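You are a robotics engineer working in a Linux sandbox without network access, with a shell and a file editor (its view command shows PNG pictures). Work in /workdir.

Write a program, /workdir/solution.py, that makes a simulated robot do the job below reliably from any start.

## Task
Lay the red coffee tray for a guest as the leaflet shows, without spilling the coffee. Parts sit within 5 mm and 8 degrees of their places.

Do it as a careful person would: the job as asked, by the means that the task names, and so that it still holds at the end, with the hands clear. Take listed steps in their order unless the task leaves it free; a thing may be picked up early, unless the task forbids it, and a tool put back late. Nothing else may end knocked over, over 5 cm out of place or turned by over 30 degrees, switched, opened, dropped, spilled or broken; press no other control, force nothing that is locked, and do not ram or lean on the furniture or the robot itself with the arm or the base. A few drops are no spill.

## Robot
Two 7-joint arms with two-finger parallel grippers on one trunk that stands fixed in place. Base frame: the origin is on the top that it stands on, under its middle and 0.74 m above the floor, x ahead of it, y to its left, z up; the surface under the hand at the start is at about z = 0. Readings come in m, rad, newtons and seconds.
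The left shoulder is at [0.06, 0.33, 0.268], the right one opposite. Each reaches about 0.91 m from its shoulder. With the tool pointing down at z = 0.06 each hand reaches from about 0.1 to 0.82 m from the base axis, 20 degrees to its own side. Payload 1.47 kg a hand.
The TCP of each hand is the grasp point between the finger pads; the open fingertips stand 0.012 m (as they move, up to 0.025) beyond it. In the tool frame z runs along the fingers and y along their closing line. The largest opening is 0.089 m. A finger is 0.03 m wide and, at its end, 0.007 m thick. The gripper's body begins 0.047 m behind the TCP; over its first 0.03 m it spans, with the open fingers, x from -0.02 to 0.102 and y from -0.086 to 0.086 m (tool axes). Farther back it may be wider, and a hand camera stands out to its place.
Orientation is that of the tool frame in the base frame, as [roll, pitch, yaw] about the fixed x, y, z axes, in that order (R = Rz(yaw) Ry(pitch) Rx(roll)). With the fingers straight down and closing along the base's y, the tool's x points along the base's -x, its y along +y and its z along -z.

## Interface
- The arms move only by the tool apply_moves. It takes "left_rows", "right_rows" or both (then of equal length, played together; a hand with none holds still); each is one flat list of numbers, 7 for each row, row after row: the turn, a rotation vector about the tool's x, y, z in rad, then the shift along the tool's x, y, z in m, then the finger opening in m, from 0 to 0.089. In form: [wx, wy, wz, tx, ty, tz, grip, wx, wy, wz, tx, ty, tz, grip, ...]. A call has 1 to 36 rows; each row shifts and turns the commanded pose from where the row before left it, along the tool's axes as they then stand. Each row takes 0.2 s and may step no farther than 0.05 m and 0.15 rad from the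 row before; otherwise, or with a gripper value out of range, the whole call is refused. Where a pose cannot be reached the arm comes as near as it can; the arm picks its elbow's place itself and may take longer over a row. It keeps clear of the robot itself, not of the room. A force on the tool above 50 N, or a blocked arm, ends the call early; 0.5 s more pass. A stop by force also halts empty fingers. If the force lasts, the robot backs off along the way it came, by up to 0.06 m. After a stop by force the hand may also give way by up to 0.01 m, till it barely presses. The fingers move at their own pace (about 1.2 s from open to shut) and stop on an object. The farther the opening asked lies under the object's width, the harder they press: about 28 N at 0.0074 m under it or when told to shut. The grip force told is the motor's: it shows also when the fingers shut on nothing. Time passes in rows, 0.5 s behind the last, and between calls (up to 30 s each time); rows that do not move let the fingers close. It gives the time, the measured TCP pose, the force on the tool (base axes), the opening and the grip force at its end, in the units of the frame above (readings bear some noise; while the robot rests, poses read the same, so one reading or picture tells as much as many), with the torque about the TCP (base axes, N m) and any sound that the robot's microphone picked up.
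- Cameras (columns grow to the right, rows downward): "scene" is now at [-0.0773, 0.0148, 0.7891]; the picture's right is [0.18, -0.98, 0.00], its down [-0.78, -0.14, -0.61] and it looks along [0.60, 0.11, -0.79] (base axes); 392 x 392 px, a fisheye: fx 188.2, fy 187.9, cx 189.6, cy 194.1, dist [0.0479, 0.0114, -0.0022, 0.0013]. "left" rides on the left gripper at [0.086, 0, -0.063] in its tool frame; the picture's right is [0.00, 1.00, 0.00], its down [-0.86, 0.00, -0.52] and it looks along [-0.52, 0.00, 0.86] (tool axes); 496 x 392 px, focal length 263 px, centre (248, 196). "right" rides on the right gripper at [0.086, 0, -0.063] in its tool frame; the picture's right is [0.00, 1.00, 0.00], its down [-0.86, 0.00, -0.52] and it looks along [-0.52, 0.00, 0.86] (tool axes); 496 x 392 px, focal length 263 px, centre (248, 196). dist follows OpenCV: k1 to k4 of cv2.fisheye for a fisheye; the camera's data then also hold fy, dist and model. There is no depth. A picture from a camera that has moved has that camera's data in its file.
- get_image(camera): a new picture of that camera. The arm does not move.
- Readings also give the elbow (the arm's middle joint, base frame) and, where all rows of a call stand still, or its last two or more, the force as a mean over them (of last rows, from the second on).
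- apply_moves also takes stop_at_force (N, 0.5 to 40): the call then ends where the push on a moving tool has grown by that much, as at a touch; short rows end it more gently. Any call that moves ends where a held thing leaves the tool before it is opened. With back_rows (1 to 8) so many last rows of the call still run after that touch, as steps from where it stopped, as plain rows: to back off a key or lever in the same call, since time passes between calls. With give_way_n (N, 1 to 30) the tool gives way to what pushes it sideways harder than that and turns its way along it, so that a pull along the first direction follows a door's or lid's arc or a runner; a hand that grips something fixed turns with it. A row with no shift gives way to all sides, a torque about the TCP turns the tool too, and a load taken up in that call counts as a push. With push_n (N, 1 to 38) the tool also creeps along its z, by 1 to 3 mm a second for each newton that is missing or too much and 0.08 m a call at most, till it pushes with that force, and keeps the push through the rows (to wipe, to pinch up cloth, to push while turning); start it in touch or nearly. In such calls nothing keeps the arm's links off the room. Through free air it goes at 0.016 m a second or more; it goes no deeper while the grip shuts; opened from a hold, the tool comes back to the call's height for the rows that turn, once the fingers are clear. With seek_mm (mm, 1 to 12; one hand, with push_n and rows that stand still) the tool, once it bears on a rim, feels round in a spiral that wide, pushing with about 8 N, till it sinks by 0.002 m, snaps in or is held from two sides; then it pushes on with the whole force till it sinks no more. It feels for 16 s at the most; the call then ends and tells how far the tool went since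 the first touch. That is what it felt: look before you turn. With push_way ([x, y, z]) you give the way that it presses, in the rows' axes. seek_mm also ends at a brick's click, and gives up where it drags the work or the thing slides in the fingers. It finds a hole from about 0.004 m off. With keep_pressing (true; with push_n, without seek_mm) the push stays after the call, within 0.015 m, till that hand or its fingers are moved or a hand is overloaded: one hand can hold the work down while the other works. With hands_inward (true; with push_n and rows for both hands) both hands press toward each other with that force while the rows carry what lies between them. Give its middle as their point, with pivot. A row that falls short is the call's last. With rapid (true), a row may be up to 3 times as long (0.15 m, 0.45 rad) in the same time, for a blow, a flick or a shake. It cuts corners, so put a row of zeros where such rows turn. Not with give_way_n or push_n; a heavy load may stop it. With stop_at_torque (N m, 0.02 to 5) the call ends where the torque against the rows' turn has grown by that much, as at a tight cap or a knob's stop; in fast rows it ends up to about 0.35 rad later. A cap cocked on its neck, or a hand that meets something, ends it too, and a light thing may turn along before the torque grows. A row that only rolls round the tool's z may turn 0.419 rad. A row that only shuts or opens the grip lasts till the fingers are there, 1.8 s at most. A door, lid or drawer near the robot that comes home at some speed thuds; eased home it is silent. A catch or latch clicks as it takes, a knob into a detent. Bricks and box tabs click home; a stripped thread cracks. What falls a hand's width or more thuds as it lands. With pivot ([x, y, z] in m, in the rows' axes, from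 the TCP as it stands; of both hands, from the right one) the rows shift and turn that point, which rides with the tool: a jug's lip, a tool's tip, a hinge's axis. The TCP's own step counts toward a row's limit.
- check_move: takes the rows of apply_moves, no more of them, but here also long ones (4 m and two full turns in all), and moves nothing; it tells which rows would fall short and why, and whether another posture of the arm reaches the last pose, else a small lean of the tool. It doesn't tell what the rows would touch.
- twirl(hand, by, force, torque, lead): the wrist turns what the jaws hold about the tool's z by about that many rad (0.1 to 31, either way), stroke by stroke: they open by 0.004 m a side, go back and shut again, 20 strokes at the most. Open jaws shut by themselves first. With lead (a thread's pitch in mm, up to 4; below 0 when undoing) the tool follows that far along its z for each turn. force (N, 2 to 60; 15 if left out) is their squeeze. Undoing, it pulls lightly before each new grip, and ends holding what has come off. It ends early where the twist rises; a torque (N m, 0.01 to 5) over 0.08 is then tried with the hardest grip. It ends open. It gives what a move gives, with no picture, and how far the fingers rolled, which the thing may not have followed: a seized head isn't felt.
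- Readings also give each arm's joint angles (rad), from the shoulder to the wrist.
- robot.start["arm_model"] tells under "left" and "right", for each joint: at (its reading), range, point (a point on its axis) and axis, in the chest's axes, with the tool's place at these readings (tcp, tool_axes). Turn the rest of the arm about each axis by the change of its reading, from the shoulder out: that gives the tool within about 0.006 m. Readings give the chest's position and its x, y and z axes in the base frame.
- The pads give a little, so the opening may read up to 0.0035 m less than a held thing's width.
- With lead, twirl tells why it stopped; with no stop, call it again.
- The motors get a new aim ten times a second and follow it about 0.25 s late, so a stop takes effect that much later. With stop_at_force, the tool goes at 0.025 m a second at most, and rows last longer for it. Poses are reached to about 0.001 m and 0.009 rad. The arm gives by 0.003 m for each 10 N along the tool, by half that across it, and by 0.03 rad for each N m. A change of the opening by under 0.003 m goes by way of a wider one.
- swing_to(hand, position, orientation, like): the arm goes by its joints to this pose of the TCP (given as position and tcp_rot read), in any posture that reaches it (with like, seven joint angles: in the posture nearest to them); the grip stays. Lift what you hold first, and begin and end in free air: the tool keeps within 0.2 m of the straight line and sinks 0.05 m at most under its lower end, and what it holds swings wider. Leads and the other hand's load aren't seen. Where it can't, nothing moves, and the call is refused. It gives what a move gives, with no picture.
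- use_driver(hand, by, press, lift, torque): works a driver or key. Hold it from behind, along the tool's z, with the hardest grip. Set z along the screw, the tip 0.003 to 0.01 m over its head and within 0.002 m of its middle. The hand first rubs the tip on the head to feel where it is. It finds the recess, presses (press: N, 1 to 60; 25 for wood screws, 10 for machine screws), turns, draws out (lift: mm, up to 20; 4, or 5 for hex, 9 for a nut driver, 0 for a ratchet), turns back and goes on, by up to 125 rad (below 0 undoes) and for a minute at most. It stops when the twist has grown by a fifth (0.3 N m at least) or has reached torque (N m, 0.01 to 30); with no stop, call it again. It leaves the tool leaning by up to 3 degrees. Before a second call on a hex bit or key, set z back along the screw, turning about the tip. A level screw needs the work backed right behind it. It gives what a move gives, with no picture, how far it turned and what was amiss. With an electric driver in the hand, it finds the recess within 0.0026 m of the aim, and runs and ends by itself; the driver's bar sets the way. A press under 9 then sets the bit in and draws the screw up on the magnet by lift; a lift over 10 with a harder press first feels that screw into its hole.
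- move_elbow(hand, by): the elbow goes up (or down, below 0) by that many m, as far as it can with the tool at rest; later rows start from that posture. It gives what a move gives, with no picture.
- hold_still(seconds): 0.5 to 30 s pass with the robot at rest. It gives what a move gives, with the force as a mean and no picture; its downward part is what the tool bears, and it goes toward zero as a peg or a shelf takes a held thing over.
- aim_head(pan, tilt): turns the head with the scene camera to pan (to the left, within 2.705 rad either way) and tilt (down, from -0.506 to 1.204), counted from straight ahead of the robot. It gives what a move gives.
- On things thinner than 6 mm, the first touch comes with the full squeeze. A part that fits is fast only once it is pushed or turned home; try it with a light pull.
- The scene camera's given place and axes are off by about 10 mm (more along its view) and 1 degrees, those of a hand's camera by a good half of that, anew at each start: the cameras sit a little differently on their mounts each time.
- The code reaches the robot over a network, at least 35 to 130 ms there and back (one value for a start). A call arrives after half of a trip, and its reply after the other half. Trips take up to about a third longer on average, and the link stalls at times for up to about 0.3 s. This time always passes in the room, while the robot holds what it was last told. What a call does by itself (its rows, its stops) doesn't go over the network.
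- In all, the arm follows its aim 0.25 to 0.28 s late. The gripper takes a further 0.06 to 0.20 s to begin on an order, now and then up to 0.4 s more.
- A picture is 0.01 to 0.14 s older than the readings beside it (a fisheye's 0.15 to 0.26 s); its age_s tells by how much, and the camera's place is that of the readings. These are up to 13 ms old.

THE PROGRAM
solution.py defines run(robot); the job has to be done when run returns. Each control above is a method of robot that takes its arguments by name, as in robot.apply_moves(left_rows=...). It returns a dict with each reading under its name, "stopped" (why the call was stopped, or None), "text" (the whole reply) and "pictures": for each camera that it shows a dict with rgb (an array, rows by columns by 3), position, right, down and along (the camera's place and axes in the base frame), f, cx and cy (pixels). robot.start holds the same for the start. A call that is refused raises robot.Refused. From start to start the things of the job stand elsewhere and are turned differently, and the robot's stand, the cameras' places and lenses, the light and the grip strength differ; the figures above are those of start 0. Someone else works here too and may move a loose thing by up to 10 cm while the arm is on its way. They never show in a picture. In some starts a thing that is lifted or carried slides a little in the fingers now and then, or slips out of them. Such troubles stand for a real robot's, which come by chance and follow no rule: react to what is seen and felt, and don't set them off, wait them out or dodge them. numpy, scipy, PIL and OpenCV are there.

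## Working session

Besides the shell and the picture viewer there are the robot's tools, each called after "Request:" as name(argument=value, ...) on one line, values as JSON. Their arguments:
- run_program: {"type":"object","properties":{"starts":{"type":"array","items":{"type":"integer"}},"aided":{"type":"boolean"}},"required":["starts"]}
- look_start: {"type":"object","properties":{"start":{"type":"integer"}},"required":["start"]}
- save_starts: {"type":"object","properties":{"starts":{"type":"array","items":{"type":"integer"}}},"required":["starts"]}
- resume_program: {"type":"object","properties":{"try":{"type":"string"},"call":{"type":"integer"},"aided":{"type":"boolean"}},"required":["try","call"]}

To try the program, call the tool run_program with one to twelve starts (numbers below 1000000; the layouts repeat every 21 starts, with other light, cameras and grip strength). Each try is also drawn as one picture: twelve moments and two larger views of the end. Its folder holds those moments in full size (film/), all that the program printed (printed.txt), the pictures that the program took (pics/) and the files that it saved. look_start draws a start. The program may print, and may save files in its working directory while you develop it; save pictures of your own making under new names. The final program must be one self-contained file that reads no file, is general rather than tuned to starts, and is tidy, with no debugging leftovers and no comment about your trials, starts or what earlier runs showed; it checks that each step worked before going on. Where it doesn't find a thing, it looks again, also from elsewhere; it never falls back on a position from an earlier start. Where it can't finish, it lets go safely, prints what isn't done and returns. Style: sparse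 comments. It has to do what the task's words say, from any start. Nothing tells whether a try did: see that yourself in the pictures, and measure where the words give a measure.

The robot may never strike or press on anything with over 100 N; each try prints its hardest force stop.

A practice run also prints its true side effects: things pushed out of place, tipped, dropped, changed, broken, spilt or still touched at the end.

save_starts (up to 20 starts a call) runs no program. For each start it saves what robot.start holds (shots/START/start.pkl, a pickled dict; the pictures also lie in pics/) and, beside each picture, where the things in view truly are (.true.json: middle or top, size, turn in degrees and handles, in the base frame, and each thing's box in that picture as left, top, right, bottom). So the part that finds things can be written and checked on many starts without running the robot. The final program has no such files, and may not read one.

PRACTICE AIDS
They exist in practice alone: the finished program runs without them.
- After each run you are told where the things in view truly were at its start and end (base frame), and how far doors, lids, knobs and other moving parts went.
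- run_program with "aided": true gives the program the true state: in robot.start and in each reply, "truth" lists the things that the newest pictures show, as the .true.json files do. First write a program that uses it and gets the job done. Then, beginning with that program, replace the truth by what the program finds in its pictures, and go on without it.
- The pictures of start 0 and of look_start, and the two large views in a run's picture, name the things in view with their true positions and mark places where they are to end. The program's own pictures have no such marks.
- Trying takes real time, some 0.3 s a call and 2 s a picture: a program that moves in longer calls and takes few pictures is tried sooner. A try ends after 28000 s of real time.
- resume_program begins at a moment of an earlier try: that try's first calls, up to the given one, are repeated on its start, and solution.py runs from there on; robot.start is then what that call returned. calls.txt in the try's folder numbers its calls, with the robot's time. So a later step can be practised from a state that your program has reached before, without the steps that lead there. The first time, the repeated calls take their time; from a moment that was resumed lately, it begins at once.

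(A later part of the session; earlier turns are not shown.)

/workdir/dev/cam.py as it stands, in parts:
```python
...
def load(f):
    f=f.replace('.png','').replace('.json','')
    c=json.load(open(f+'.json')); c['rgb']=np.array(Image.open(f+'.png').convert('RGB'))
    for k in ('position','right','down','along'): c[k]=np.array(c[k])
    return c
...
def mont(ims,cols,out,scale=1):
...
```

Request:
run_program(starts=[0,1,2,3,4,5], aided=true)

```text
start 0: the program ran to its end; ended at 21 s after 21 calls; force stops 0; side effects: none; picture: runs/004_start0/film.png
truly, at the start (base frame, m): coffee tray middle [0.461, 0.087, 0.013], turned 91.0 degrees; guest saucer middle [0.528, -0.272, 0.015], turned 80.0 degrees; guest cup middle [0.374, -0.306, 0.04], turned 16.0 degrees; little milk pot middle [0.346, 0.286, 0.029], turned 0.0 degrees; little sugar pot middle [0.559, 0.262, 0.017], turned -3.0 degrees; birch stirrer middle [0.464, 0.351, 0.02], turned 89.0 degrees; china tray middle [0.467, -0.261, 0.006], turned 80.0 degrees; sugar tray middle [0.409, 0.352, 0.013], turned 89.0 degrees; coffee service leaflet middle [0.19, 0.011, 0.133], turned 93.0 degrees
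truly, at the end (base frame, m): coffee tray middle [0.461, 0.087, 0.013], turned 91.0 degrees; guest cup middle [0.374, -0.306, 0.04], turned 16.0 degrees; little milk pot middle [0.346, 0.286, 0.029], turned 0.0 degrees; little sugar pot middle [0.559, 0.262, 0.017], turned -3.0 degrees; birch stirrer middle [0.464, 0.351, 0.02], turned 89.0 degrees; coffee service leaflet middle [0.19, 0.011, 0.133], turned 93.0 degrees; sugar tray middle [0.409, 0.352, 0.013], turned 89.0 degrees
<class 'list'>
left t 1.8 err [0.3 0.8 0.1] [-0.002  0.002 -0.001] [0.799, -0.586, -0.855, 2.091, -0.431, 1.471, -3.063] [-0.4, 0.2, 0.4] 0.0887 []
right t 4.5 err [-1.4 -0.4  0.6] [-0.004  0.001 -0.005] [1.311, 0.084, -0.862, 1.766, 0.061, 1.323, -1.33] [-0.4, -0.9, 0.1] 0.0886 []
right t 7.7 err [ 1.6  0.7 -1. ] [ 0.004 -0.003  0.004] [1.415, 0.105, -0.984, 1.765, 0.093, 1.314, 0.408] [0.2, 0.4, 0.3] 0.0886 []
right t 9.5 err [ 1.9 -3.1  3. ] [-0.     0.001  0.001] [1.379, 0.398, -0.817, 1.679, 0.513, 1.66, 0.407] [0.5, -0.5, 0.2] 0.0886 []
right t 11.1 err [-1.5  2.7 -2.6] [-0.002  0.003  0.002] [1.515, 0.663, -0.665, 1.566, 0.757, 1.478, 0.586] [0.1, -0.7, 0.2] 0.0886 []
right t 12.4 err [-0.2  0.2 -2.7] [ 0.01  -0.003 -0.003] [1.602, 0.408, -0.782, 1.957, 0.641, 1.347, 0.464] [0.0, 0.6, 0.4] 0.0886 []
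right t 13.8 err [-3.8 -1.   1.9] [-0.003  0.004 -0.002] [1.609, 0.133, -0.871, 2.239, 0.426, 1.264, 0.449] [0.7, -0.3, 1.0] 0.0886 []
right t 15.1 err [3.4 0.7 2.5] [-0.001  0.003 -0.002] [1.585, -0.136, -1.025, 2.421, 0.143, 1.232, 0.463] [-0.3, -0.1, 1.0] 0.0886 []
right t 16.5 err [-1.1  0.2 -0.5] [-0.003 -0.01  -0.002] [1.435, -0.579, -0.688, 2.445, 0.002, 1.508, 0.845] [0.3, -0.1, 0.2] 0.0886 []
right t 17.8 err [-0.6  1.5 -0.3] [-0.004  0.008  0.008] [1.639, -0.267, -0.735, 2.246, 0.209, 1.431, 0.827] [0.9, -0.2, -0.2] 0.0886 []
right t 19.2 err [ 2.2 -2.5 -0.3] [-0.001 -0.001 -0.001] [1.672, 0.058, -0.703, 1.984, 0.428, 1.45, 0.785] [0.3, -0.3, -0.1] 0.0886 []
right t 20.5 err [ 2.8 -0.3  0.3] [ 0.003 -0.003 -0.   ] [1.641, 0.4, -0.677, 1.609, 0.634, 1.566, 0.792] [0.3, -0.5, -0.2] 0.0886 []

start 1: the program ran to its end; ended at 8 s after 9 calls; force stops 0; side effects: coffee leaflet is still touched; picture: runs/004_start1/film.png
truly, at the start (base frame, m): coffee tray middle [0.451, -0.088, 0.013], turned 55.0 degrees; guest saucer middle [0.542, -0.314, 0.016], turned 95.0 degrees; guest cup middle [0.403, -0.399, 0.039], turned -73.0 degrees; little milk pot middle [0.335, 0.316, 0.024], turned 91.0 degrees; little sugar pot middle [0.496, 0.092, 0.017], turned 161.0 degrees; birch stirrer middle [0.576, 0.235, 0.02], turned 81.0 degrees; sugar tray middle [0.522, 0.243, 0.013], turned 81.0 degrees; china tray middle [0.454, -0.365, 0.006], turned 95.0 degrees; coffee service leaflet middle [0.178, 0.045, 0.133], turned 90.0 degrees
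truly, at the end (base frame, m): coffee tray middle [0.451, -0.088, 0.013], turned 55.0 degrees; guest saucer middle [0.542, -0.314, 0.016], turned 95.0 degrees; guest cup middle [0.403, -0.399, 0.039], turned -73.0 degrees; little milk pot middle [0.335, 0.316, 0.024], turned 91.0 degrees; little sugar pot middle [0.496, 0.092, 0.017], turned 161.0 degrees; birch stirrer middle [0.576, 0.235, 0.02], turned 81.0 degrees; china tray middle [0.454, -0.365, 0.006], turned 95.0 degrees; sugar tray middle [0.522, 0.243, 0.013], turned 81.0 degrees; mooncake middle [0.398, 0.778, 0.017], turned -90.0 degrees
<class 'list'>
left t 2.7 err [ 0.4 -0.6 -1.8] [-0.004  0.    -0.002] [0.794, -0.585, -0.852, 2.098, -0.428, 1.464, -3.063] [-0.3, -0.3, -0.2] 0.0887 []
STOP stopped in row 6 (right hand): the arm was blocked (upper arm on something outside); the commanded pose is now the measured one
right t 4.6 err [ -21.6 -157.8    5.2] [-0.006 -0.014  0.723] [-1.744, -1.309, 0.97, 1.92, 1.086, 1.997, 3.079] [-0.1, 0.0, 0.7] 0.0889 []
STOP stopped in row 1 (right hand): the arm was blocked (upper arm on something outside); the commanded pose is now the measured one
right t 5.4 err [ -22.1 -156.3   10.3] [-0.024 -0.033  2.48 ] [-1.763, -1.323, 0.948, 1.916, 1.112, 2.032, 3.081] [-0.3, -0.3, 0.8] 0.0889 []
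STOP stopped in row 2 (right hand): the arm was blocked (upper arm on something outside); the commanded pose is now the measured one
right t 6.3 err [ 129.3 -300.6   97.8] [ 0.599 -0.278  2.421] [-1.773, -1.319, 0.935, 1.916, 1.126, 2.053, 3.081] [0.7, 0.2, 0.0] 0.0889 []
STOP stopped in row 1 (right hand): the arm was blocked (upper arm on something outside); the commanded pose is now the measured one
right t 7.2 err [ 214.5 -449.8  192. ] [ 0.6  -0.31  2.42] [-1.782, -1.318, 0.922, 1.918, 1.141, 2.073, 3.079] [-0.4, 0.0, 0.1] 0.0889 []
STOP stopped in row 1 (right hand): the arm was blocked (upper arm on something outside); the commanded pose is now the measured one
right t 8.2 err [ 212.9 -347.5  196.8] [ 0.6   -0.349  2.414] [-1.799, -1.328, 0.899, 1.918, 1.168, 2.11, 3.081] [0.6, 0.0, -0.5] 0.0889 []

start 2: the program ran to its end; ended at 7 s after 9 calls; force stops 0; side effects: coffee leaflet is still touched; picture: runs/004_start2/film.png
truly, at the start (base frame, m): coffee tray middle [0.532, 0.069, 0.013], turned -84.0 degrees; guest saucer middle [0.51, -0.155, 0.015], turned 95.0 degrees; guest cup middle [0.399, -0.241, 0.039], turned 111.0 degrees; little milk pot middle [0.393, 0.378, 0.029], turned -88.0 degrees; little sugar pot middle [0.29, 0.113, 0.017], turned 177.0 degrees; birch stirrer middle [0.513, 0.362, 0.02], turned 110.0 degrees; china tray middle [0.474, -0.221, 0.006], turned 111.0 degrees; coffee service leaflet middle [0.157, 0.007, 0.133], turned 90.0 degrees; sugar tray middle [0.461, 0.344, 0.013], turned 110.0 degrees
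truly, at the end (base frame, m): coffee tray middle [0.532, 0.069, 0.013], turned -84.0 degrees; guest saucer middle [0.51, -0.155, 0.015], turned 95.0 degrees; guest cup middle [0.399, -0.241, 0.039], turned 111.0 degrees; little milk pot middle [0.393, 0.378, 0.029], turned -88.0 degrees; little sugar pot middle [0.29, 0.113, 0.017], turned 177.0 degrees; birch stirrer middle [0.513, 0.362, 0.02], turned 110.0 degrees; china tray middle [0.474, -0.221, 0.006], turned 111.0 degrees; sugar tray middle [0.461, 0.344, 0.013], turned 110.0 degrees
<class 'list'>
left t 2.2 err [2.5 0.6 0. ] [-0.004 -0.     0.   ] [0.963, -0.693, -0.934, 2.073, -0.536, 1.532, -2.962] [0.2, 0.5, 0.2] 0.0887 []
STOP stopped in row 5 (right hand): the arm was blocked (upper arm on something outside); the commanded pose is now the measured one
right t 3.8 err [ 108.2 -158.7  -48.3] [-0.011 -0.019  0.873] [1.087, 1.29, -1.909, 1.564, 1.288, 1.88, 3.07] [-0.7, 0.7, -0.2] 0.0888 []
STOP stopped in row 2 (right hand): the arm was blocked (upper arm on something outside); the commanded pose is now the measured one
right t 4.6 err [ 107.9 -157.   -46.2] [-0.028 -0.023  2.64 ] [1.084, 1.297, -1.922, 1.564, 1.306, 1.897, 3.07] [-0.9, -0.4, 0.8] 0.0888 []
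STOP stopped in row 2 (right hand): the arm was blocked (upper arm on something outside); the commanded pose is now the measured one
right t 5.4 err [ 280.8 -262.6   39.6] [ 0.629 -0.204  2.581] [1.08, 1.304, -1.934, 1.566, 1.321, 1.909, 3.07] [0.1, -0.2, -0.3] 0.0888 []
STOP stopped in row 2 (right hand): the arm was blocked (upper arm on something outside); the commanded pose is now the measured one
right t 6.2 err [ 366.7 -410.8  133.9] [ 0.628 -0.218  2.581] [1.073, 1.314, -1.955, 1.562, 1.344, 1.936, 3.068] [0.2, 0.6, -0.1] 0.0888 []
STOP stopped in row 2 (right hand): the arm was blocked (upper arm on something outside); the commanded pose is now the measured one
right t 7.1 err [ 366.  -309.6  136.8] [ 0.623 -0.227  2.583] [1.07, 1.323, -1.97, 1.564, 1.36, 1.951, 3.068] [0.1, -0.8, 0.2] 0.0888 []

start 3: the program ran to its end; ended at 13 s after 9 calls; force stops 0; side effects: none; picture: runs/004_start3/film.png
truly, at the start (base frame, m): coffee tray middle [0.497, -0.072, 0.013], turned 92.0 degrees; guest saucer middle [0.532, -0.379, 0.016], turned -167.0 degrees; guest cup middle [0.357, -0.394, 0.039], turned -44.0 degrees; little milk pot middle [0.52, 0.296, 0.029], turned -95.0 degrees; little sugar pot middle [0.333, 0.14, 0.017], turned 75.0 degrees; birch stirrer middle [0.575, 0.255, 0.02], turned 82.0 degrees; china tray middle [0.445, -0.327, 0.006], turned 91.0 degrees; coffee service leaflet middle [0.169, -0.033, 0.133], turned 91.0 degrees; sugar tray middle [0.521, 0.263, 0.013], turned 82.0 degrees
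truly, at the end (base frame, m): coffee tray middle [0.497, -0.072, 0.013], turned 92.0 degrees; guest saucer middle [0.532, -0.379, 0.016], turned -167.0 degrees; guest cup middle [0.357, -0.394, 0.039], turned -44.0 degrees; little milk pot middle [0.52, 0.296, 0.029], turned -95.0 degrees; little sugar pot middle [0.333, 0.14, 0.017], turned 75.0 degrees; birch stirrer middle [0.575, 0.255, 0.02], turned 82.0 degrees; coffee service leaflet middle [0.169, -0.033, 0.133], turned 91.0 degrees; sugar tray middle [0.521, 0.263, 0.013], turned 82.0 degrees; china tray middle [0.445, -0.327, 0.006], turned 91.0 degrees; mooncake middle [0.398, 0.778, 0.017], turned -90.0 degrees
<class 'list'>
left t 2.4 err [ 1.  -0.5  0.3] [-0.004  0.    -0.001] [0.799, -0.583, -0.855, 2.091, -0.428, 1.47, -3.061] [0.0, 0.6, -0.1] 0.0888 []
right t 5.0 err [ 0.2 -0.4  0.8] [-0.     0.002 -0.003] [1.318, 0.091, -0.876, 1.761, 0.072, 1.325, -1.34] [-0.5, 1.1, -0.7] 0.0891 []
right t 8.2 err [ 0.5 -0.6 -0.8] [ 0.002 -0.002  0.002] [1.438, 0.105, -1.007, 1.766, 0.093, 1.318, 0.408] [0.1, -0.2, 0.3] 0.0891 []
right t 9.8 err [-0.5 -0.6 -1. ] [-0.003 -0.001 -0.002] [1.522, 0.208, -0.937, 1.913, 0.414, 1.559, 0.443] [0.4, -0.6, 0.4] 0.0891 []
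right t 11.5 err [1.2 2.  0.8] [-0.001  0.003  0.001] [1.6, 0.499, -0.721, 1.813, 0.71, 1.386, 0.574] [0.3, 0.3, 0.2] 0.0891 []
right t 12.8 err [-2.1 -1.  -0.2] [ 0.007  0.003 -0.002] [1.642, 0.206, -0.803, 2.173, 0.536, 1.248, 0.522] [0.1, -0.2, 0.2] 0.0891 []

start 4: the program ran to its end; ended at 13 s after 9 calls; force stops 0; side effects: none; picture: runs/004_start4/film.png
truly, at the start (base frame, m): coffee tray middle [0.454, 0.001, 0.013], turned -57.0 degrees; guest saucer middle [0.543, -0.267, 0.015], turned 101.0 degrees; guest cup middle [0.392, -0.286, 0.039], turned 34.0 degrees; little milk pot middle [0.413, 0.441, 0.029], turned -41.0 degrees; little sugar pot middle [0.365, 0.342, 0.022], turned -99.0 degrees; birch stirrer middle [0.488, 0.396, 0.02], turned 120.0 degrees; china tray middle [0.482, -0.279, 0.006], turned 101.0 degrees; sugar tray middle [0.44, 0.369, 0.013], turned 120.0 degrees; coffee service leaflet middle [0.173, 0.043, 0.133], turned 86.0 degrees
truly, at the end (base frame, m): coffee tray middle [0.454, 0.001, 0.013], turned -57.0 degrees; guest saucer middle [0.543, -0.267, 0.015], turned 101.0 degrees; guest cup middle [0.392, -0.286, 0.039], turned 34.0 degrees; little milk pot middle [0.413, 0.441, 0.029], turned -41.0 degrees; little sugar pot middle [0.365, 0.342, 0.022], turned -99.0 degrees; birch stirrer middle [0.488, 0.396, 0.02], turned 120.0 degrees; coffee service leaflet middle [0.173, 0.043, 0.133], turned 86.0 degrees; sugar tray middle [0.44, 0.369, 0.013], turned 120.0 degrees; china tray middle [0.482, -0.279, 0.006], turned 101.0 degrees
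<class 'list'>
left t 2.1 err [0.7 1.3 0.1] [-0.001 -0.    -0.   ] [0.801, -0.586, -0.857, 2.091, -0.433, 1.47, -3.061] [-0.4, -0.2, -0.8] 0.0889 []
right t 4.8 err [-0.1 -0.5 -0.6] [-0.     0.002 -0.004] [0.848, 0.065, -0.38, 1.765, 0.024, 1.319, -1.304] [0.2, -0.1, 0.0] 0.0886 []
right t 8.0 err [ 0.2  0.  -0.2] [ 0.002 -0.002  0.   ] [0.848, 0.061, -0.379, 1.768, 0.024, 1.314, 0.464] [-0.2, 0.2, 1.3] 0.0886 []
right t 9.8 err [-2.3  0.1  0.9] [-0.003 -0.001  0.002] [1.014, 0.248, -0.316, 1.778, 0.41, 1.517, 0.658] [0.1, -0.4, -0.4] 0.0886 []
right t 11.5 err [0.  0.2 0.7] [-0.003 -0.001  0.002] [1.168, 0.579, -0.192, 1.566, 0.553, 1.318, 0.836] [0.5, -0.3, -0.8] 0.0886 []
right t 12.8 err [ 0.8 -0.6 -2.1] [ 0.004 -0.001 -0.   ] [1.136, 0.307, -0.222, 1.979, 0.518, 1.204, 0.712] [0.0, 0.0, 1.0] 0.0886 []

start 5: the program ran to its end; ended at 13 s after 9 calls; force stops 0; side effects: none; picture: runs/004_start5/film.png
truly, at the start (base frame, m): coffee tray middle [0.534, 0.0, 0.013], turned 1.0 degrees; guest saucer middle [0.536, -0.291, 0.015], turned -167.0 degrees; guest cup middle [0.398, -0.221, 0.039], turned -91.0 degrees; little milk pot middle [0.307, 0.219, 0.024], turned -51.0 degrees; little sugar pot middle [0.59, 0.364, 0.017], turned -76.0 degrees; birch stirrer middle [0.562, 0.224, 0.02], turned 90.0 degrees; china tray middle [0.468, -0.249, 0.006], turned 93.0 degrees; sugar tray middle [0.507, 0.224, 0.013], turned 90.0 degrees; coffee service leaflet middle [0.188, -0.035, 0.133], turned 92.0 degrees
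truly, at the end (base frame, m): coffee tray middle [0.534, 0.0, 0.013], turned 1.0 degrees; guest saucer middle [0.536, -0.291, 0.015], turned -167.0 degrees; guest cup middle [0.398, -0.221, 0.039], turned -91.0 degrees; little milk pot middle [0.307, 0.219, 0.024], turned -51.0 degrees; little sugar pot middle [0.59, 0.364, 0.017], turned -76.0 degrees; birch stirrer middle [0.562, 0.224, 0.02], turned 90.0 degrees; coffee service leaflet middle [0.188, -0.035, 0.133], turned 92.0 degrees; sugar tray middle [0.507, 0.224, 0.013], turned 90.0 degrees; china tray middle [0.468, -0.249, 0.006], turned 93.0 degrees
<class 'list'>
left t 2.5 err [0.7 1.2 1.8] [0. 0. 0.] [0.805, -0.588, -0.857, 2.086, -0.435, 1.477, -3.058] [-0.7, -0.4, 0.1] 0.0888 []
right t 5.1 err [ 0.4 -0.4  0.8] [-0.     0.    -0.003] [0.916, 0.065, -0.45, 1.763, 0.03, 1.319, -1.311] [-0.2, -0.2, -0.2] 0.0888 []
right t 8.3 err [-0.7 -0.5 -1.5] [-0.002  0.     0.   ] [0.911, 0.063, -0.445, 1.772, 0.026, 1.314, 0.463] [-0.5, 0.0, -0.9] 0.0888 []
right t 9.8 err [ 1.2 -1.5  0.6] [ 0.001 -0.001  0.003] [1.033, 0.201, -0.438, 1.841, 0.337, 1.56, 0.468] [-0.2, 0.1, -0.1] 0.0888 []
right t 11.5 err [-0.5  2.5  0.4] [-0.    -0.003  0.002] [1.225, 0.436, -0.298, 1.789, 0.525, 1.311, 0.66] [-0.9, 0.1, 0.2] 0.0888 []
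right t 12.8 err [-1.4 -0.5 -2.3] [ 0.003  0.001 -0.004] [1.171, 0.199, -0.346, 2.128, 0.443, 1.232, 0.553] [0.0, 0.3, -0.1] 0.0888 []
```

```bash
cd /workdir/dev; python3 -c "
from cam import *
import glob
fs=sorted(glob.glob('../runs/004_start0/pics/*right.png'))[1:]
ims=[load(f)['rgb'][::-1,::-1][130:330,140:356] for f in fs]
mont([ims[i] for i in (5,6,7,8,4,3,2,1)],4,'v.png',2.3)
ims=[]
for s in (0,3,4,5):
    fs=sorted(glob.glob(f'../runs/004_start{s}/pics/*right.png'))[1:]
    ims+= [load(f)['rgb'][::-1,::-1][130:330,140:356] for f in fs[1:3]]
mont(ims,4,'v2.png',2.3)
"
```

```text
(no output)
```

View /workdir/dev/v.png

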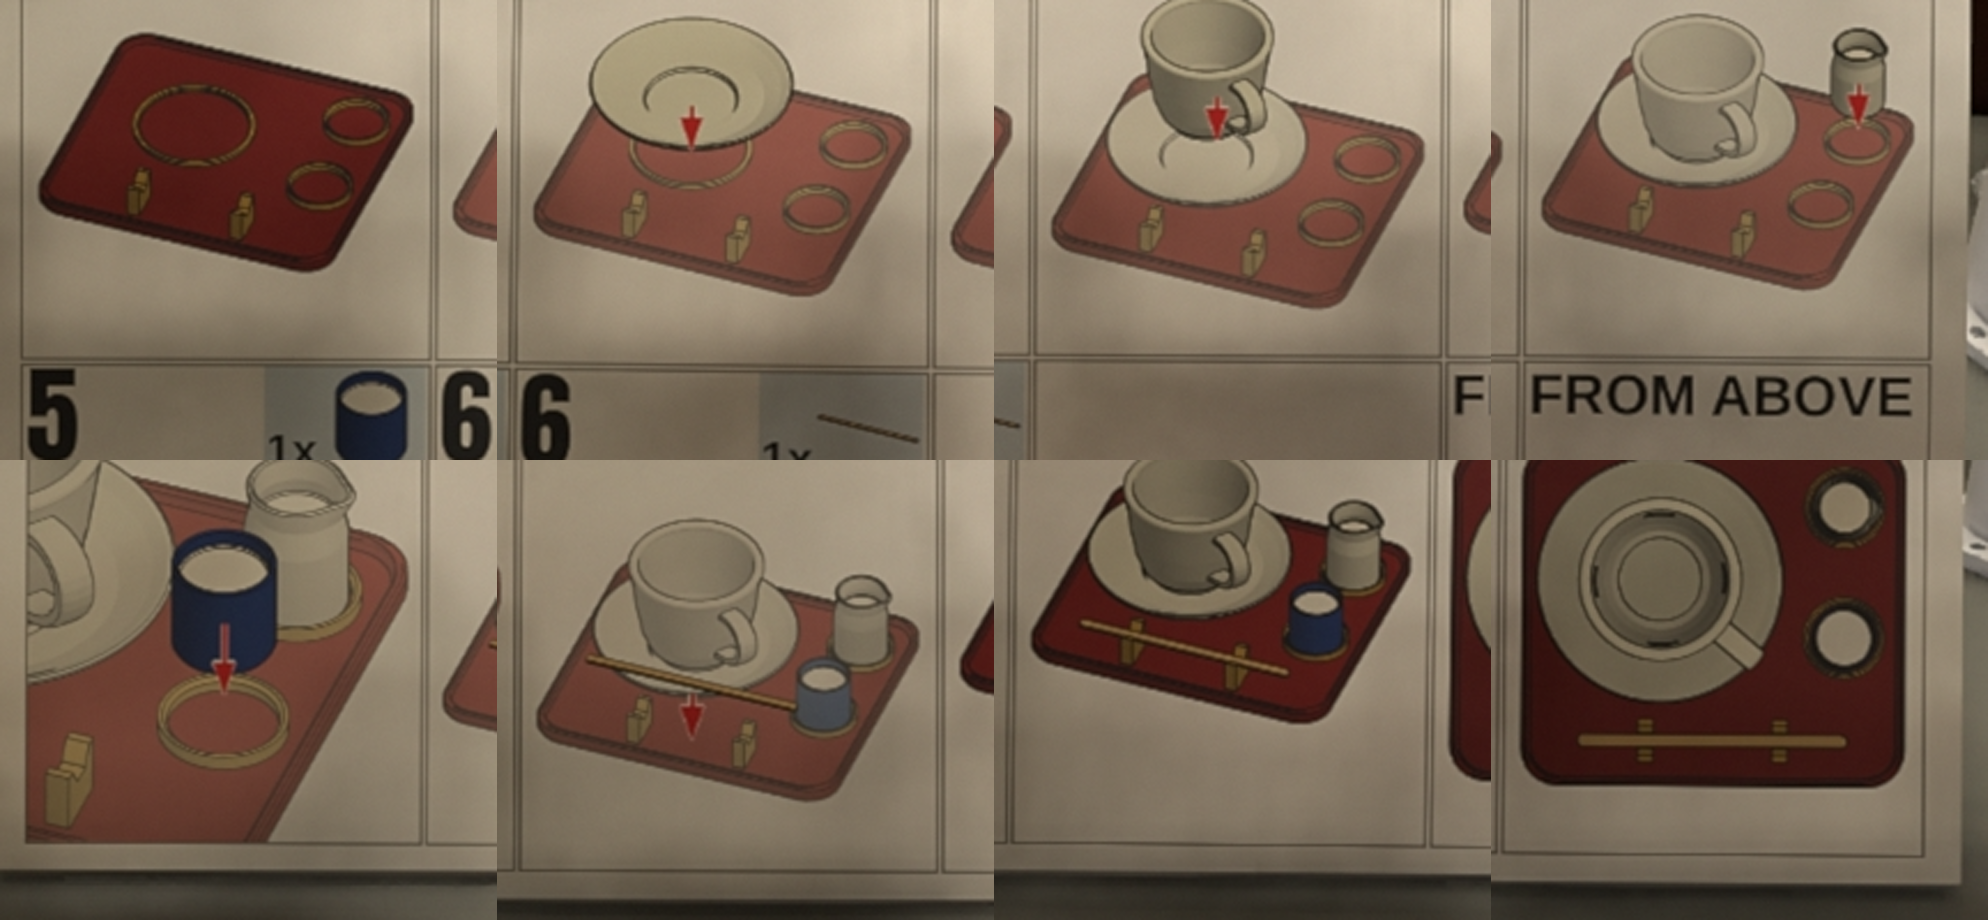

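View /workdir/dev/v2.png

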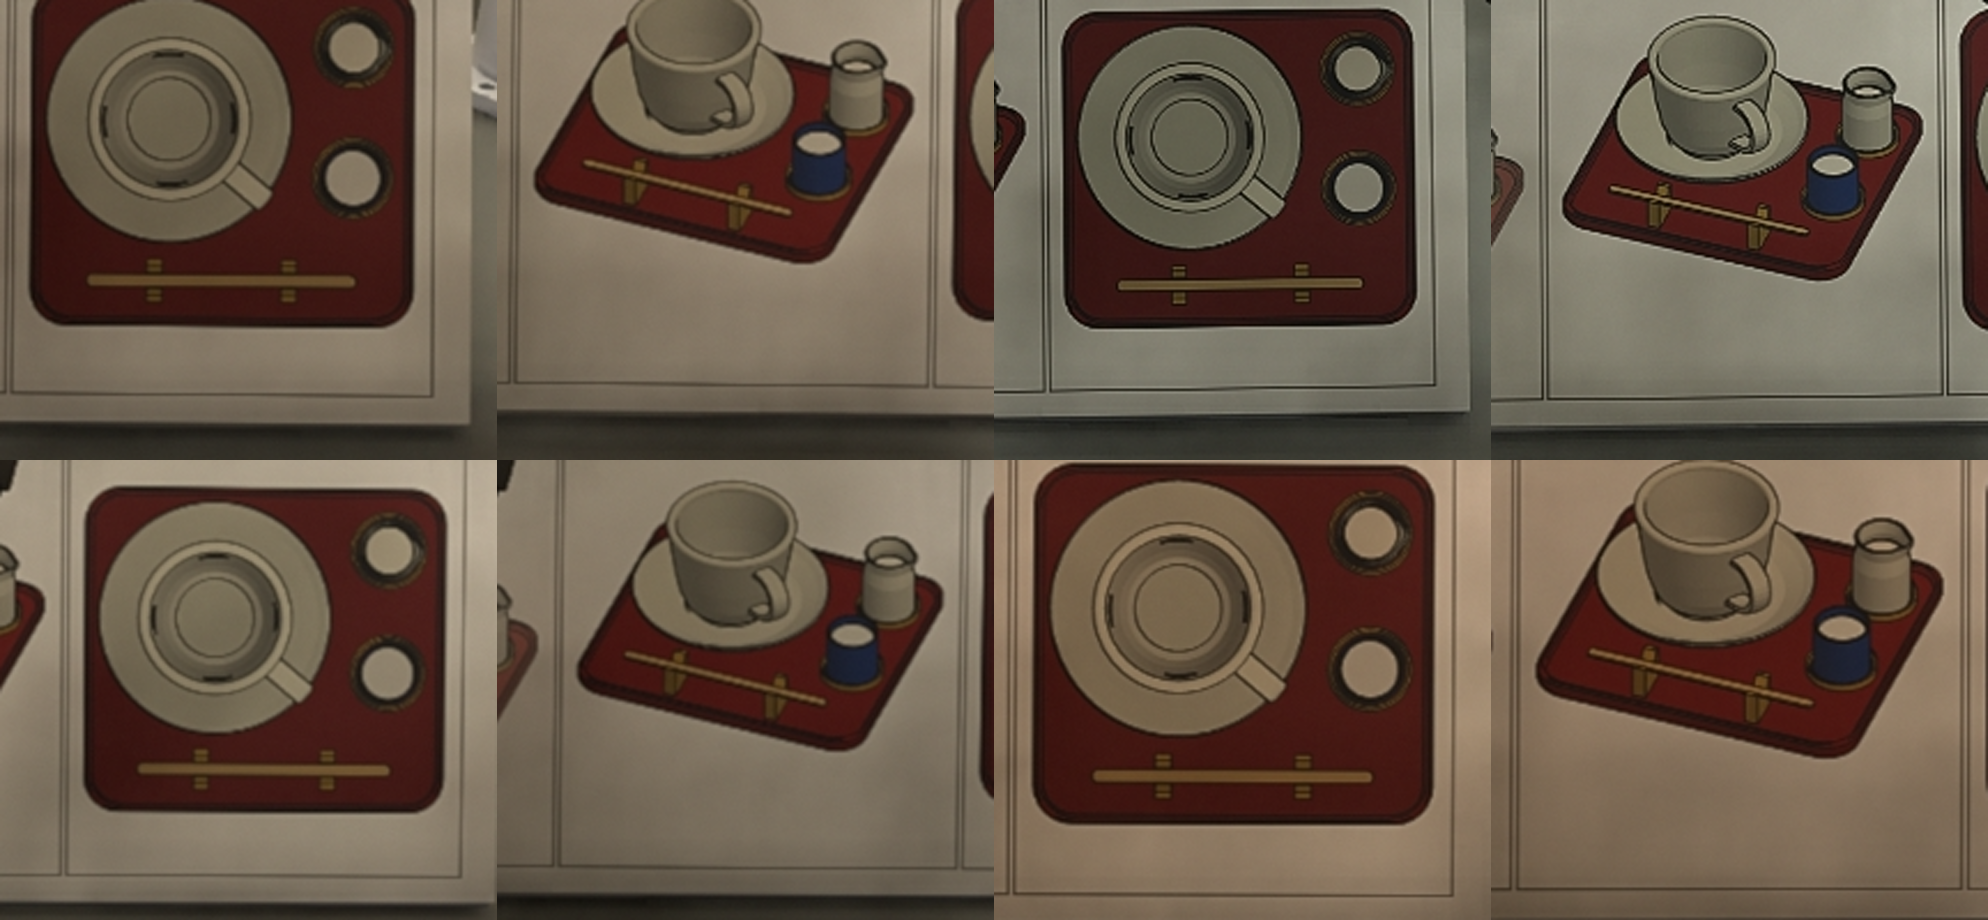

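```bash
cd /workdir; cat > dev/kin.py <<'E'
import pickle, numpy as np
from scipy.spatial.transform import Rotation as Rot
np.set_printoptions(precision=3,suppress=True,linewidth=160)
def fk(m,q):
    R=np.eye(3);t=np.zeros(3);P=[];A=[]
    for p,a,dq in zip(np.array(m['point']),np.array(m['axis']),q-np.array(m['at'])):
        P.append(R@p+t);A.append(R@a)
        Ri=Rot.from_rotvec(a*dq).as_matrix()
        t=t+R@(p-Ri@p);R=R@Ri
    return np.array(P),np.array(A),R@m['tcp']+t,R@np.array(m['tool_axes']).T
for s in range(20):
    d=pickle.load(open(f'shots/{s}/start.pkl','rb'))
    print(s,d['left_joint angles'],d['right_joint angles'],d['left_tcp_rot'],d['right_tcp_rot'])
for s in (0,1,2):
  d=pickle.load(open(f'shots/{s}/start.pkl','rb'))
  for h in ('left','right'):
    P,A,p,R=fk(d['arm_model'][h],np.zeros(7)); print(h);print(np.hstack([P,A]),p,R.round(3).tolist())
E
python3 dev/kin.py
```

```text
0 [0.627, -0.463, -0.284, 2.192, -0.127, 1.396, -2.749] [1.454, -0.337, -0.88, 2.068, -0.267, 1.302, -2.466] [-3.142, 0.0, 3.141] [3.142, 0.0, -3.141]
1 [0.476, 0.04, 0.11, 2.033, -0.005, 1.07, -2.552] [-1.056, -0.363, 0.771, 2.091, 0.258, 1.325, 2.759] [-3.142, 0.0, -3.141] [-3.141, 0.0, -3.141]
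2 [0.997, -0.436, -0.356, 2.19, -0.152, 1.367, -2.44] [0.412, 0.532, -0.555, 1.431, 0.284, 1.257, 2.974] [3.141, 0.0, -3.141] [-3.142, 0.0, -3.141]
3 [0.78, -0.291, -0.134, 2.149, -0.04, 1.281, -2.48] [1.295, -0.546, -1.021, 2.213, -0.482, 1.271, -2.642] [3.141, 0.0, 3.141] [-3.142, 0.0, -3.141]
4 [0.661, -0.353, -0.279, 2.253, -0.101, 1.23, -2.71] [0.932, -0.169, -0.429, 2.093, -0.075, 1.206, -2.606] [-3.141, 0.0, -3.141] [3.142, 0.0, 3.141]
5 [0.649, -0.412, -0.284, 2.204, -0.115, 1.335, -2.726] [1.011, -0.185, -0.499, 2.075, -0.094, 1.23, -2.592] [3.141, 0.0, -3.142] [-3.141, 0.0, 3.142]
6 [0.677, -0.293, -0.26, 2.192, -0.079, 1.234, -2.69] [1.096, -0.45, -0.433, 2.182, -0.187, 1.377, -2.403] [3.141, 0.0, -3.141] [3.141, 0.0, 3.142]
7 [0.641, -0.414, -0.3, 2.328, -0.127, 1.213, -2.731] [0.724, -0.126, -0.227, 2.119, -0.031, 1.145, -2.628] [3.141, 0.0, -3.141] [3.141, 0.0, -3.141]
8 [0.688, -0.281, -0.255, 2.112, -0.072, 1.302, -2.681] [1.445, -0.401, -0.895, 2.164, -0.328, 1.253, -2.447] [-3.142, 0.0, -3.141] [-3.141, 0.0, 3.141]
9 [1.056, -0.382, -0.391, 2.169, -0.147, 1.332, -2.416] [1.326, -0.689, -0.784, 2.225, -0.469, 1.457, -2.414] [-3.141, 0.0, 3.142] [-3.142, 0.0, 3.14]
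10 [0.379, 0.021, 0.122, 1.908, -0.003, 1.213, -2.641] [-0.262, -0.093, 0.045, 1.908, 0.003, 1.325, 2.925] [-3.141, 0.0, -3.141] [-3.142, 0.0, -3.141]
11 [0.489, -0.077, 0.03, 2.075, 0.002, 1.143, -2.623] [1.302, -0.716, -0.747, 2.192, -0.463, 1.522, -2.424] [3.141, 0.0, 3.142] [-3.142, 0.0, -3.141]
12 [1.005, -0.356, -0.34, 2.133, -0.12, 1.347, -2.431] [-0.693, 0.703, 1.016, 1.408, -0.599, 1.356, -2.801] [-3.141, 0.0, -3.142] [3.142, 0.0, -3.142]
13 [0.471, 0.056, 0.129, 2.014, -0.009, 1.073, -2.539] [1.51, -0.826, -0.909, 2.128, -0.62, 1.595, -2.367] [-3.141, 0.0, 3.141] [-3.141, 0.0, 3.141]
14 [0.709, -0.126, -0.204, 2.079, -0.028, 1.185, -2.627] [1.285, -0.763, -0.756, 2.26, -0.496, 1.497, -2.416] [-3.141, 0.0, 3.141] [3.141, 0.002, -3.141]
15 [0.702, -0.187, -0.223, 2.072, -0.044, 1.251, -2.646] [1.354, -0.634, -0.784, 2.15, -0.433, 1.48, -2.421] [-3.142, 0.0, 3.142] [-3.141, 0.0, 3.141]
16 [0.527, -0.106, -0.023, 2.075, -0.003, 1.173, -2.635] [1.813, -0.658, -1.482, 1.859, -0.668, 1.396, -2.649] [3.141, 0.0, 3.141] [3.141, 0.002, 3.14]
17 [1.29, -0.424, -0.937, 2.08, -0.349, 1.337, -2.66] [0.86, -0.291, -0.199, 2.059, -0.058, 1.368, -2.459] [-3.141, 0.0, -3.142] [-3.141, 0.0, 3.141]
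18 [0.469, -0.087, 0.04, 2.091, 0.003, 1.136, -2.632] [1.424, -0.478, -0.883, 2.197, -0.38, 1.281, -2.428] [3.141, 0.0, 3.141] [3.141, 0.0, -3.141]
19 [0.616, -0.49, -0.288, 2.215, -0.136, 1.4, -2.758] [1.454, -0.347, -0.901, 2.142, -0.286, 1.234, -2.463] [3.142, 0.0, -3.142] [3.141, 0.0, 3.141]
left
[[ 0.06   0.33   0.     0.     0.    -1.   ]
 [ 0.06   0.33   0.    -0.     1.     0.   ]
 [ 0.06   0.33   0.293 -0.    -0.    -1.   ]
 [ 0.113  0.33   0.293 -0.     1.    -0.   ]
 [ 0.035  0.33   0.636 -0.     0.    -1.   ]
 [ 0.035  0.33   0.636 -0.     1.     0.   ]
 [-0.041  0.33   0.733 -0.     0.    -1.   ]] [-0.041  0.33   0.882] [[-1.0, 0.0, 0.0], [-0.0, -1.0, -0.0], [0.0, -0.0, 1.0]]
right
[[ 0.06  -0.33   0.     0.     0.     1.   ]
 [ 0.06  -0.33   0.     0.     1.     0.   ]
 [ 0.06  -0.33   0.293  0.     0.     1.   ]
 [ 0.113 -0.33   0.293 -0.     1.    -0.   ]
 [ 0.035 -0.33   0.636  0.     0.     1.   ]
 [ 0.035 -0.33   0.636 -0.     1.    -0.   ]
 [-0.041 -0.33   0.733  0.     0.     1.   ]] [-0.041 -0.33   0.882] [[-1.0, 0.0, 0.0], [-0.0, -1.0, 0.0], [0.0, 0.0, 1.0]]
left
[[ 0.06   0.33   0.     0.     0.    -1.   ]
 [ 0.06   0.33   0.    -0.     1.     0.   ]
 [ 0.06   0.33   0.293  0.    -0.    -1.   ]
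 [ 0.112  0.33   0.293 -0.     1.     0.   ]
 [ 0.035  0.33   0.636 -0.    -0.    -1.   ]
 [ 0.035  0.33   0.636 -0.     1.    -0.   ]
 [-0.041  0.33   0.733 -0.    -0.    -1.   ]] [-0.041  0.33   0.882] [[-1.0, -0.0, 0.0], [0.0, -1.0, 0.0], [0.0, 0.0, 1.0]]
right
[[ 0.06  -0.33   0.     0.     0.     1.   ]
 [ 0.06  -0.33   0.     0.     1.     0.   ]
 [ 0.06  -0.33   0.293  0.    -0.     1.   ]
 [ 0.113 -0.33   0.293  0.     1.     0.   ]
 [ 0.035 -0.33   0.635  0.    -0.     1.   ]
 [ 0.035 -0.33   0.635  0.     1.     0.   ]
 [-0.041 -0.33   0.732  0.     0.     1.   ]] [-0.041 -0.33   0.882] [[-1.0, -0.0, 0.0], [0.0, -1.0, 0.0], [0.0, 0.0, 1.0]]
left
[[ 0.06   0.33   0.     0.     0.    -1.   ]
 [ 0.06   0.33   0.    -0.     1.     0.   ]
 [ 0.06   0.33   0.293  0.    -0.    -1.   ]
 [ 0.113  0.33   0.293  0.     1.    -0.   ]
 [ 0.035  0.33   0.636  0.    -0.    -1.   ]
 [ 0.035  0.33   0.636  0.     1.    -0.   ]
 [-0.041  0.33   0.732  0.    -0.    -1.   ]] [-0.041  0.33   0.882] [[-1.0, -0.0, -0.0], [0.0, -1.0, 0.0], [-0.0, 0.0, 1.0]]
right
[[ 0.06  -0.33   0.     0.     0.     1.   ]
 [ 0.06  -0.33   0.    -0.     1.     0.   ]
 [ 0.06  -0.33   0.293 -0.    -0.     1.   ]
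 [ 0.112 -0.33   0.293 -0.     1.     0.   ]
 [ 0.035 -0.33   0.635 -0.     0.     1.   ]
 [ 0.035 -0.33   0.635 -0.     1.     0.   ]
 [-0.041 -0.33   0.732 -0.     0.     1.   ]] [-0.041 -0.33   0.882] [[-1.0, 0.0, -0.0], [-0.0, -1.0, 0.0], [-0.0, 0.0, 1.0]]
```

```bash
cd /workdir; cat > dev/lib1.py <<'E'
import numpy as np, cv2, pickle
from scipy.spatial.transform import Rotation as Rot
np.set_printoptions(precision=4,suppress=True,linewidth=160)
UP=np.array([0,0,1.])
def rot(v): return cv2.Rodrigues(np.asarray(v,float))[0]
def rotvec(R): return Rot.from_matrix(R).as_rotvec()
def down(yaw):
    c,s=np.cos(yaw),np.sin(yaw)
    return np.array([[c,s,0],[s,-c,0],[0,0,-1.]])
def tool(yaw,lean=0.):
    # lean>0: fingers point toward -x of the unleaned tool (as the camera does)
    return down(yaw)@rot([0,-lean,0])
class Arm:
    def __init__(s,robot,hand):
        s.robot,s.hand=robot,hand
        m=robot.start['arm_model'][hand]
        s.base=np.array(robot.start['chest position'])
        s.at,s.pt,s.ax=np.array(m['at']),np.array(m['point']),np.array(m['axis'])
        s.ax/=np.linalg.norm(s.ax,axis=1)[:,None]
        s.lim=np.array(m['range']); s.tcp,s.axes=np.array(m['tcp']),np.array(m['tool_axes']).T
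        s.sign=np.sign(s.ax[0,2])
        s.shoulder=s.pt[0]+s.base
        s.grip=.089
        s.read(robot.start); s.cp,s.cR=s.p.copy(),s.R.copy()
    def read(s,r):
        h=s.hand; s.last=r
        s.p=np.array(r[h+'_position']); s.R=Rot.from_euler('xyz',r[h+'_tcp_rot']).as_matrix()
        s.q=np.array(r[h+'_joint angles']); s.width=r[h+'_width']; s.force=np.array(r[h+'_wrist_force'])
    def fk(s,q):
        R,t=np.eye(3),s.base.copy(); P=np.empty((7,3));A=np.empty((7,3))
        for i in range(7):
            P[i],A[i]=R@s.pt[i]+t,R@s.ax[i]
            R=R@rot(s.ax[i]*(q[i]-s.at[i])); t=P[i]-R@s.pt[i]
        return P,A,R@s.tcp+t,R@s.axes
    def ik(s,p,R,q=None,free=False):
        if q is None:
            w=p-R[:,2]*.25-s.shoulder; az=np.arctan2(w[1],w[0])
            q=np.array([az*s.sign,.1,0,1.8,0,1.3,0])
            R0=s.fk(q)[3]; x=R0.T@R; q[6]=np.clip(np.arctan2(x[1,0]-x[0,1],x[0,0]+x[1,1])*s.sign,-3,3)
        q=np.array(q,float)
        for _ in range(60):
            P,A,pc,Rc=s.fk(q)
            e=np.r_[p-pc,.3*cv2.Rodrigues(R@Rc.T)[0].ravel()]
            if np.linalg.norm(e)<3e-4: return q
            J=np.vstack([np.cross(A,pc-P).T,.3*A.T])
            if not free: J[:,2]=0
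            d=J.T@np.linalg.solve(J@J.T+1e-4*np.eye(6),e)
            q+=d*min(1,.4/abs(d).max())
        return None
    def show(s,tag):
        print(s.hand,tag,'t',s.last['t'],'err',np.round((s.p-s.cp)*1000,1),np.round(rotvec(s.R@s.cR.T),3),'q',s.q,'F',s.force,'T',s.last[s.hand+'_torque'],'w',s.width,s.last[s.hand+'_grasp_force'],s.last['stopped'] or '')
    def swing(s,p,R,q=None):
        p=np.array(p,float)
        if q is None: q=s.ik(p,R)
        r=s.robot.swing_to(hand=s.hand,position=p.tolist(),orientation=Rot.from_matrix(R).as_euler('xyz').tolist(),like=q.tolist())
        s.read(r); s.cp,s.cR=p,R; s.show('swing %s'%np.round(q,2))
    def go(s,p=None,R=None,g=None,v=.04,w=.14,**kw):
        p=s.cp if p is None else np.array(p,float); R=s.cR if R is None else R
        if g is not None: s.grip=g
        rv=rotvec(s.cR.T@R); d=p-s.cp
        n=int(max(1,np.ceil(np.linalg.norm(d)/v),np.ceil(np.linalg.norm(rv)/w)))
        rows=[[*(rv/n),*((s.cR@rot(rv*i/n)).T@d/n),s.grip] for i in range(n)]
        s.cp,s.cR=p,R
        for i in range(0,n,36):
            r=s.robot.apply_moves(**{s.hand+'_rows':[float(x) for r in rows[i:i+36] for x in r]},**kw)
            s.read(r)
            if r['stopped']: s.cp,s.cR=s.p.copy(),s.R.copy(); break
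        s.show('go')
        return r
    def pic(s): return s.robot.get_image(camera=s.hand)
CAM=np.array([.086,0,-.063])
def truth(r):
    return {t['name']:t for t in r['truth']}
E
cat dev/lib1.py > solution.py; cat >> solution.py <<'E'
def run(robot):
    L,R=Arm(robot,'left'),Arm(robot,'right')
    def side(A,cam,az,dn=0.):
        Rt=tool(az+np.pi,np.radians(59-dn))
        return np.array(cam)-Rt@CAM,Rt
    R.swing([.4,-.5,.3],down(0))
    print(R.last['text'])
    print(robot.check_move(right_rows=[0,0,0,.1,0,0,.089,0,0,0,.5,0,0,.089]))
    p,Rt=side(L,[.55,-.1,.14],-np.pi/2); L.swing(p,Rt)
    for cam,az,dn in [([.53,-.12,.04],-1.57,0),([.53,-.14,.07],-1.57,10),([.45,-.1,.1],-1.57,0),([.42,-.13,.075],-1.7,0)]:
        L.go(*side(L,cam,az,dn)); L.pic()
    L.go(L.cp+[0.03,0.05,.15]); L.swing([.4,.5,.3],down(0))
    p,Rt=side(R,[.5,-.07,.16],np.pi/2); R.swing(p,Rt)
    for cam,az,dn in [([.527,-.03,.045],1.57,0),([.45,-.03,.06],1.57,5),([.45,.06,.06],1.57,5),([.54,.15,.05],1.5,0),([.464,.2,.05],1.57,0),([.42,.17,.05],2.0,0)]:
        R.go(*side(R,cam,az,dn)); R.pic()
    R.go(R.cp+[0.03,-0.05,.15])
    for xy,z in [([.528,-.272],.15),([.374,-.306],.22),([.461,.087],.22)]:
        Rt=tool(0,np.radians(-20)); R.swing(np.array([*xy,z+.08])-Rt@CAM,Rt); R.go(R.cp-[0,0,.08]); R.pic(); R.go(R.cp+[0,0,.08])
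E
```

```text
(no output)
```

Request:
run_program(starts=[0], aided=true)

```text
start 0: the program ran to its end; ended at 48 s after 39 calls; force stops 0; side effects: none; picture: runs/005_start0/film.png
truly, at the start (base frame, m): coffee tray middle [0.461, 0.087, 0.013], turned 91.0 degrees; guest saucer middle [0.528, -0.272, 0.015], turned 80.0 degrees; guest cup middle [0.374, -0.306, 0.04], turned 16.0 degrees; little milk pot middle [0.346, 0.286, 0.029], turned 0.0 degrees; little sugar pot middle [0.559, 0.262, 0.017], turned -3.0 degrees; birch stirrer middle [0.464, 0.351, 0.02], turned 89.0 degrees; china tray middle [0.467, -0.261, 0.006], turned 80.0 degrees; sugar tray middle [0.409, 0.352, 0.013], turned 89.0 degrees; coffee service leaflet middle [0.19, 0.011, 0.133], turned 93.0 degrees
truly, at the end (base frame, m): coffee tray middle [0.461, 0.087, 0.013], turned 91.0 degrees; guest saucer middle [0.528, -0.272, 0.015], turned 80.0 degrees; guest cup middle [0.374, -0.306, 0.04], turned 16.0 degrees; little milk pot middle [0.346, 0.286, 0.029], turned 0.0 degrees; little sugar pot middle [0.559, 0.262, 0.017], turned -3.0 degrees; birch stirrer middle [0.464, 0.351, 0.02], turned 89.0 degrees; coffee service leaflet middle [0.196, 0.012, 0.133], turned 91.0 degrees; sugar tray middle [0.409, 0.352, 0.013], turned 89.0 degrees; china tray middle [0.467, -0.261, 0.006], turned 80.0 degrees
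.     0.   ] q [0.613 0.518 0.178 1.957 1.656 0.562 0.852] F [ 0.4 -0.5  0.5] T [-0.01, -0.01, 0.0] w 0.0886 0.0 
right go t 26.4 err [-0.2  0.8 -0.6] [-0.002  0.003  0.002] q [0.665 0.869 0.15  1.429 1.538 0.541 1.066] F [-0.6 -0.1  1.1] T [0.05, 0.04, 0.01] w 0.0886 0.0 
right go t 27.8 err [ 0.7  1.2 -0.4] [-0.002  0.003  0.   ] q [0.773 0.838 0.197 1.485 1.621 0.464 1.002] F [0.3 0.1 0. ] T [-0.01, 0.0, 0.02] w 0.0886 0.1 
right go t 30.0 err [2.  0.2 0.9] [-0.002 -0.001 -0.003] q [0.7   0.721 0.199 1.677 1.346 0.81  0.935] F [-0.1 -0.7  0. ] T [-0.03, -0.01, 0.02] w 0.0886 0.0 
right go t 31.7 err [ 2.3 -0.8  1.2] [-0.005 -0.    -0.005] q [0.611 0.414 0.148 1.737 1.171 1.007 1.197] F [-1.2 -0.5 -0.7] T [0.05, 0.04, 0.0] w 0.0886 0.1 
right swing [ 0.14 -0.24  0.    2.7  -0.15  0.34  0.27] t 34.0 err [-0.2  0.6  0.4] [-0.001 -0.002  0.   ] q [ 0.136 -0.239  0.012  2.698 -0.147  0.339  0.278] F [-1.1 -0.4 -0.4] T [-0.03, -0.03, -0.04] w 0.0886 0.0 
right go t 35.0 err [ 2.  -0.1  3.4] [-0.003 -0.003 -0.003] q [ 0.019  0.026  0.049  2.712 -0.506  0.059  0.569] F [ 0.3 -0.6  1.1] T [-0.01, 0.04, -0.01] w 0.0886 0.1 
right go t 36.8 err [-1.7  0.3  2.1] [0. 0. 0.] q [ 0.093 -0.25   0.061  2.7   -0.112  0.347  0.251] F [0.4 0.6 0.5] T [0.0, 0.03, 0.0] w 0.0886 0.1 
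right swing [ 0.13 -1.18  0.    3.   -0.05  0.97  0.15] t 39.8 err [55.   2.5 -8.2] [-0.007 -0.002 -0.019] q [ 0.11  -0.84   0.002  2.902 -0.073  0.733  0.175] F [ 0.1 -0.1  1. ] T [0.02, -0.04, 0.0] w 0.0886 0.1 stopped (right hand): the arm was blocked (upper arm on something outside); the commanded pose is now the measured one
right go t 41.0 err [54.6  1.6 -6.3] [-0.009 -0.002 -0.019] q [ 0.08  -0.634  0.017  3.046 -0.096  0.382  0.195] F [-0.4  0.5  0.6] T [0.0, 0.0, -0.03] w 0.0886 0.0 
right go t 42.3 err [54.7  2.6 -6.6] [-0.007 -0.004 -0.019] q [ 0.108 -0.845  0.005  2.899 -0.07   0.738  0.173] F [ 0.2 -0.5 -0.4] T [0.02, 0.01, 0.0] w 0.0886 0.2 
right swing [ 0.98  0.12  0.    2.02 -0.39  0.84  1.22] t 45.0 err [-0.2 -0.9 -0.4] [-0.     0.003 -0.   ] q [ 0.857  0.117  0.126  2.023 -0.405  0.848  1.225] F [-1.1 -1.1  0.5] T [0.0, 0.01, 0.04] w 0.0886 0.0 
right go t 47.0 err [-0.7 -2.5  0.3] [-0.001  0.003 -0.001] q [ 0.953  0.229  0.005  2.115 -0.478  0.649  1.321] F [ 0.6 -0.6 -0.6] T [-0.01, -0.02, -0.01] w 0.0886 0.2 
right go t 48.2 err [-2.2 -1.5 -1.1] [-0.     0.003 -0.   ] q [ 0.944  0.112  0.037  2.03  -0.391  0.841  1.22 ] F [ 0.  -0.5 -0.3] T [-0.03, 0.04, 0.01] w 0.0886 0.2
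```

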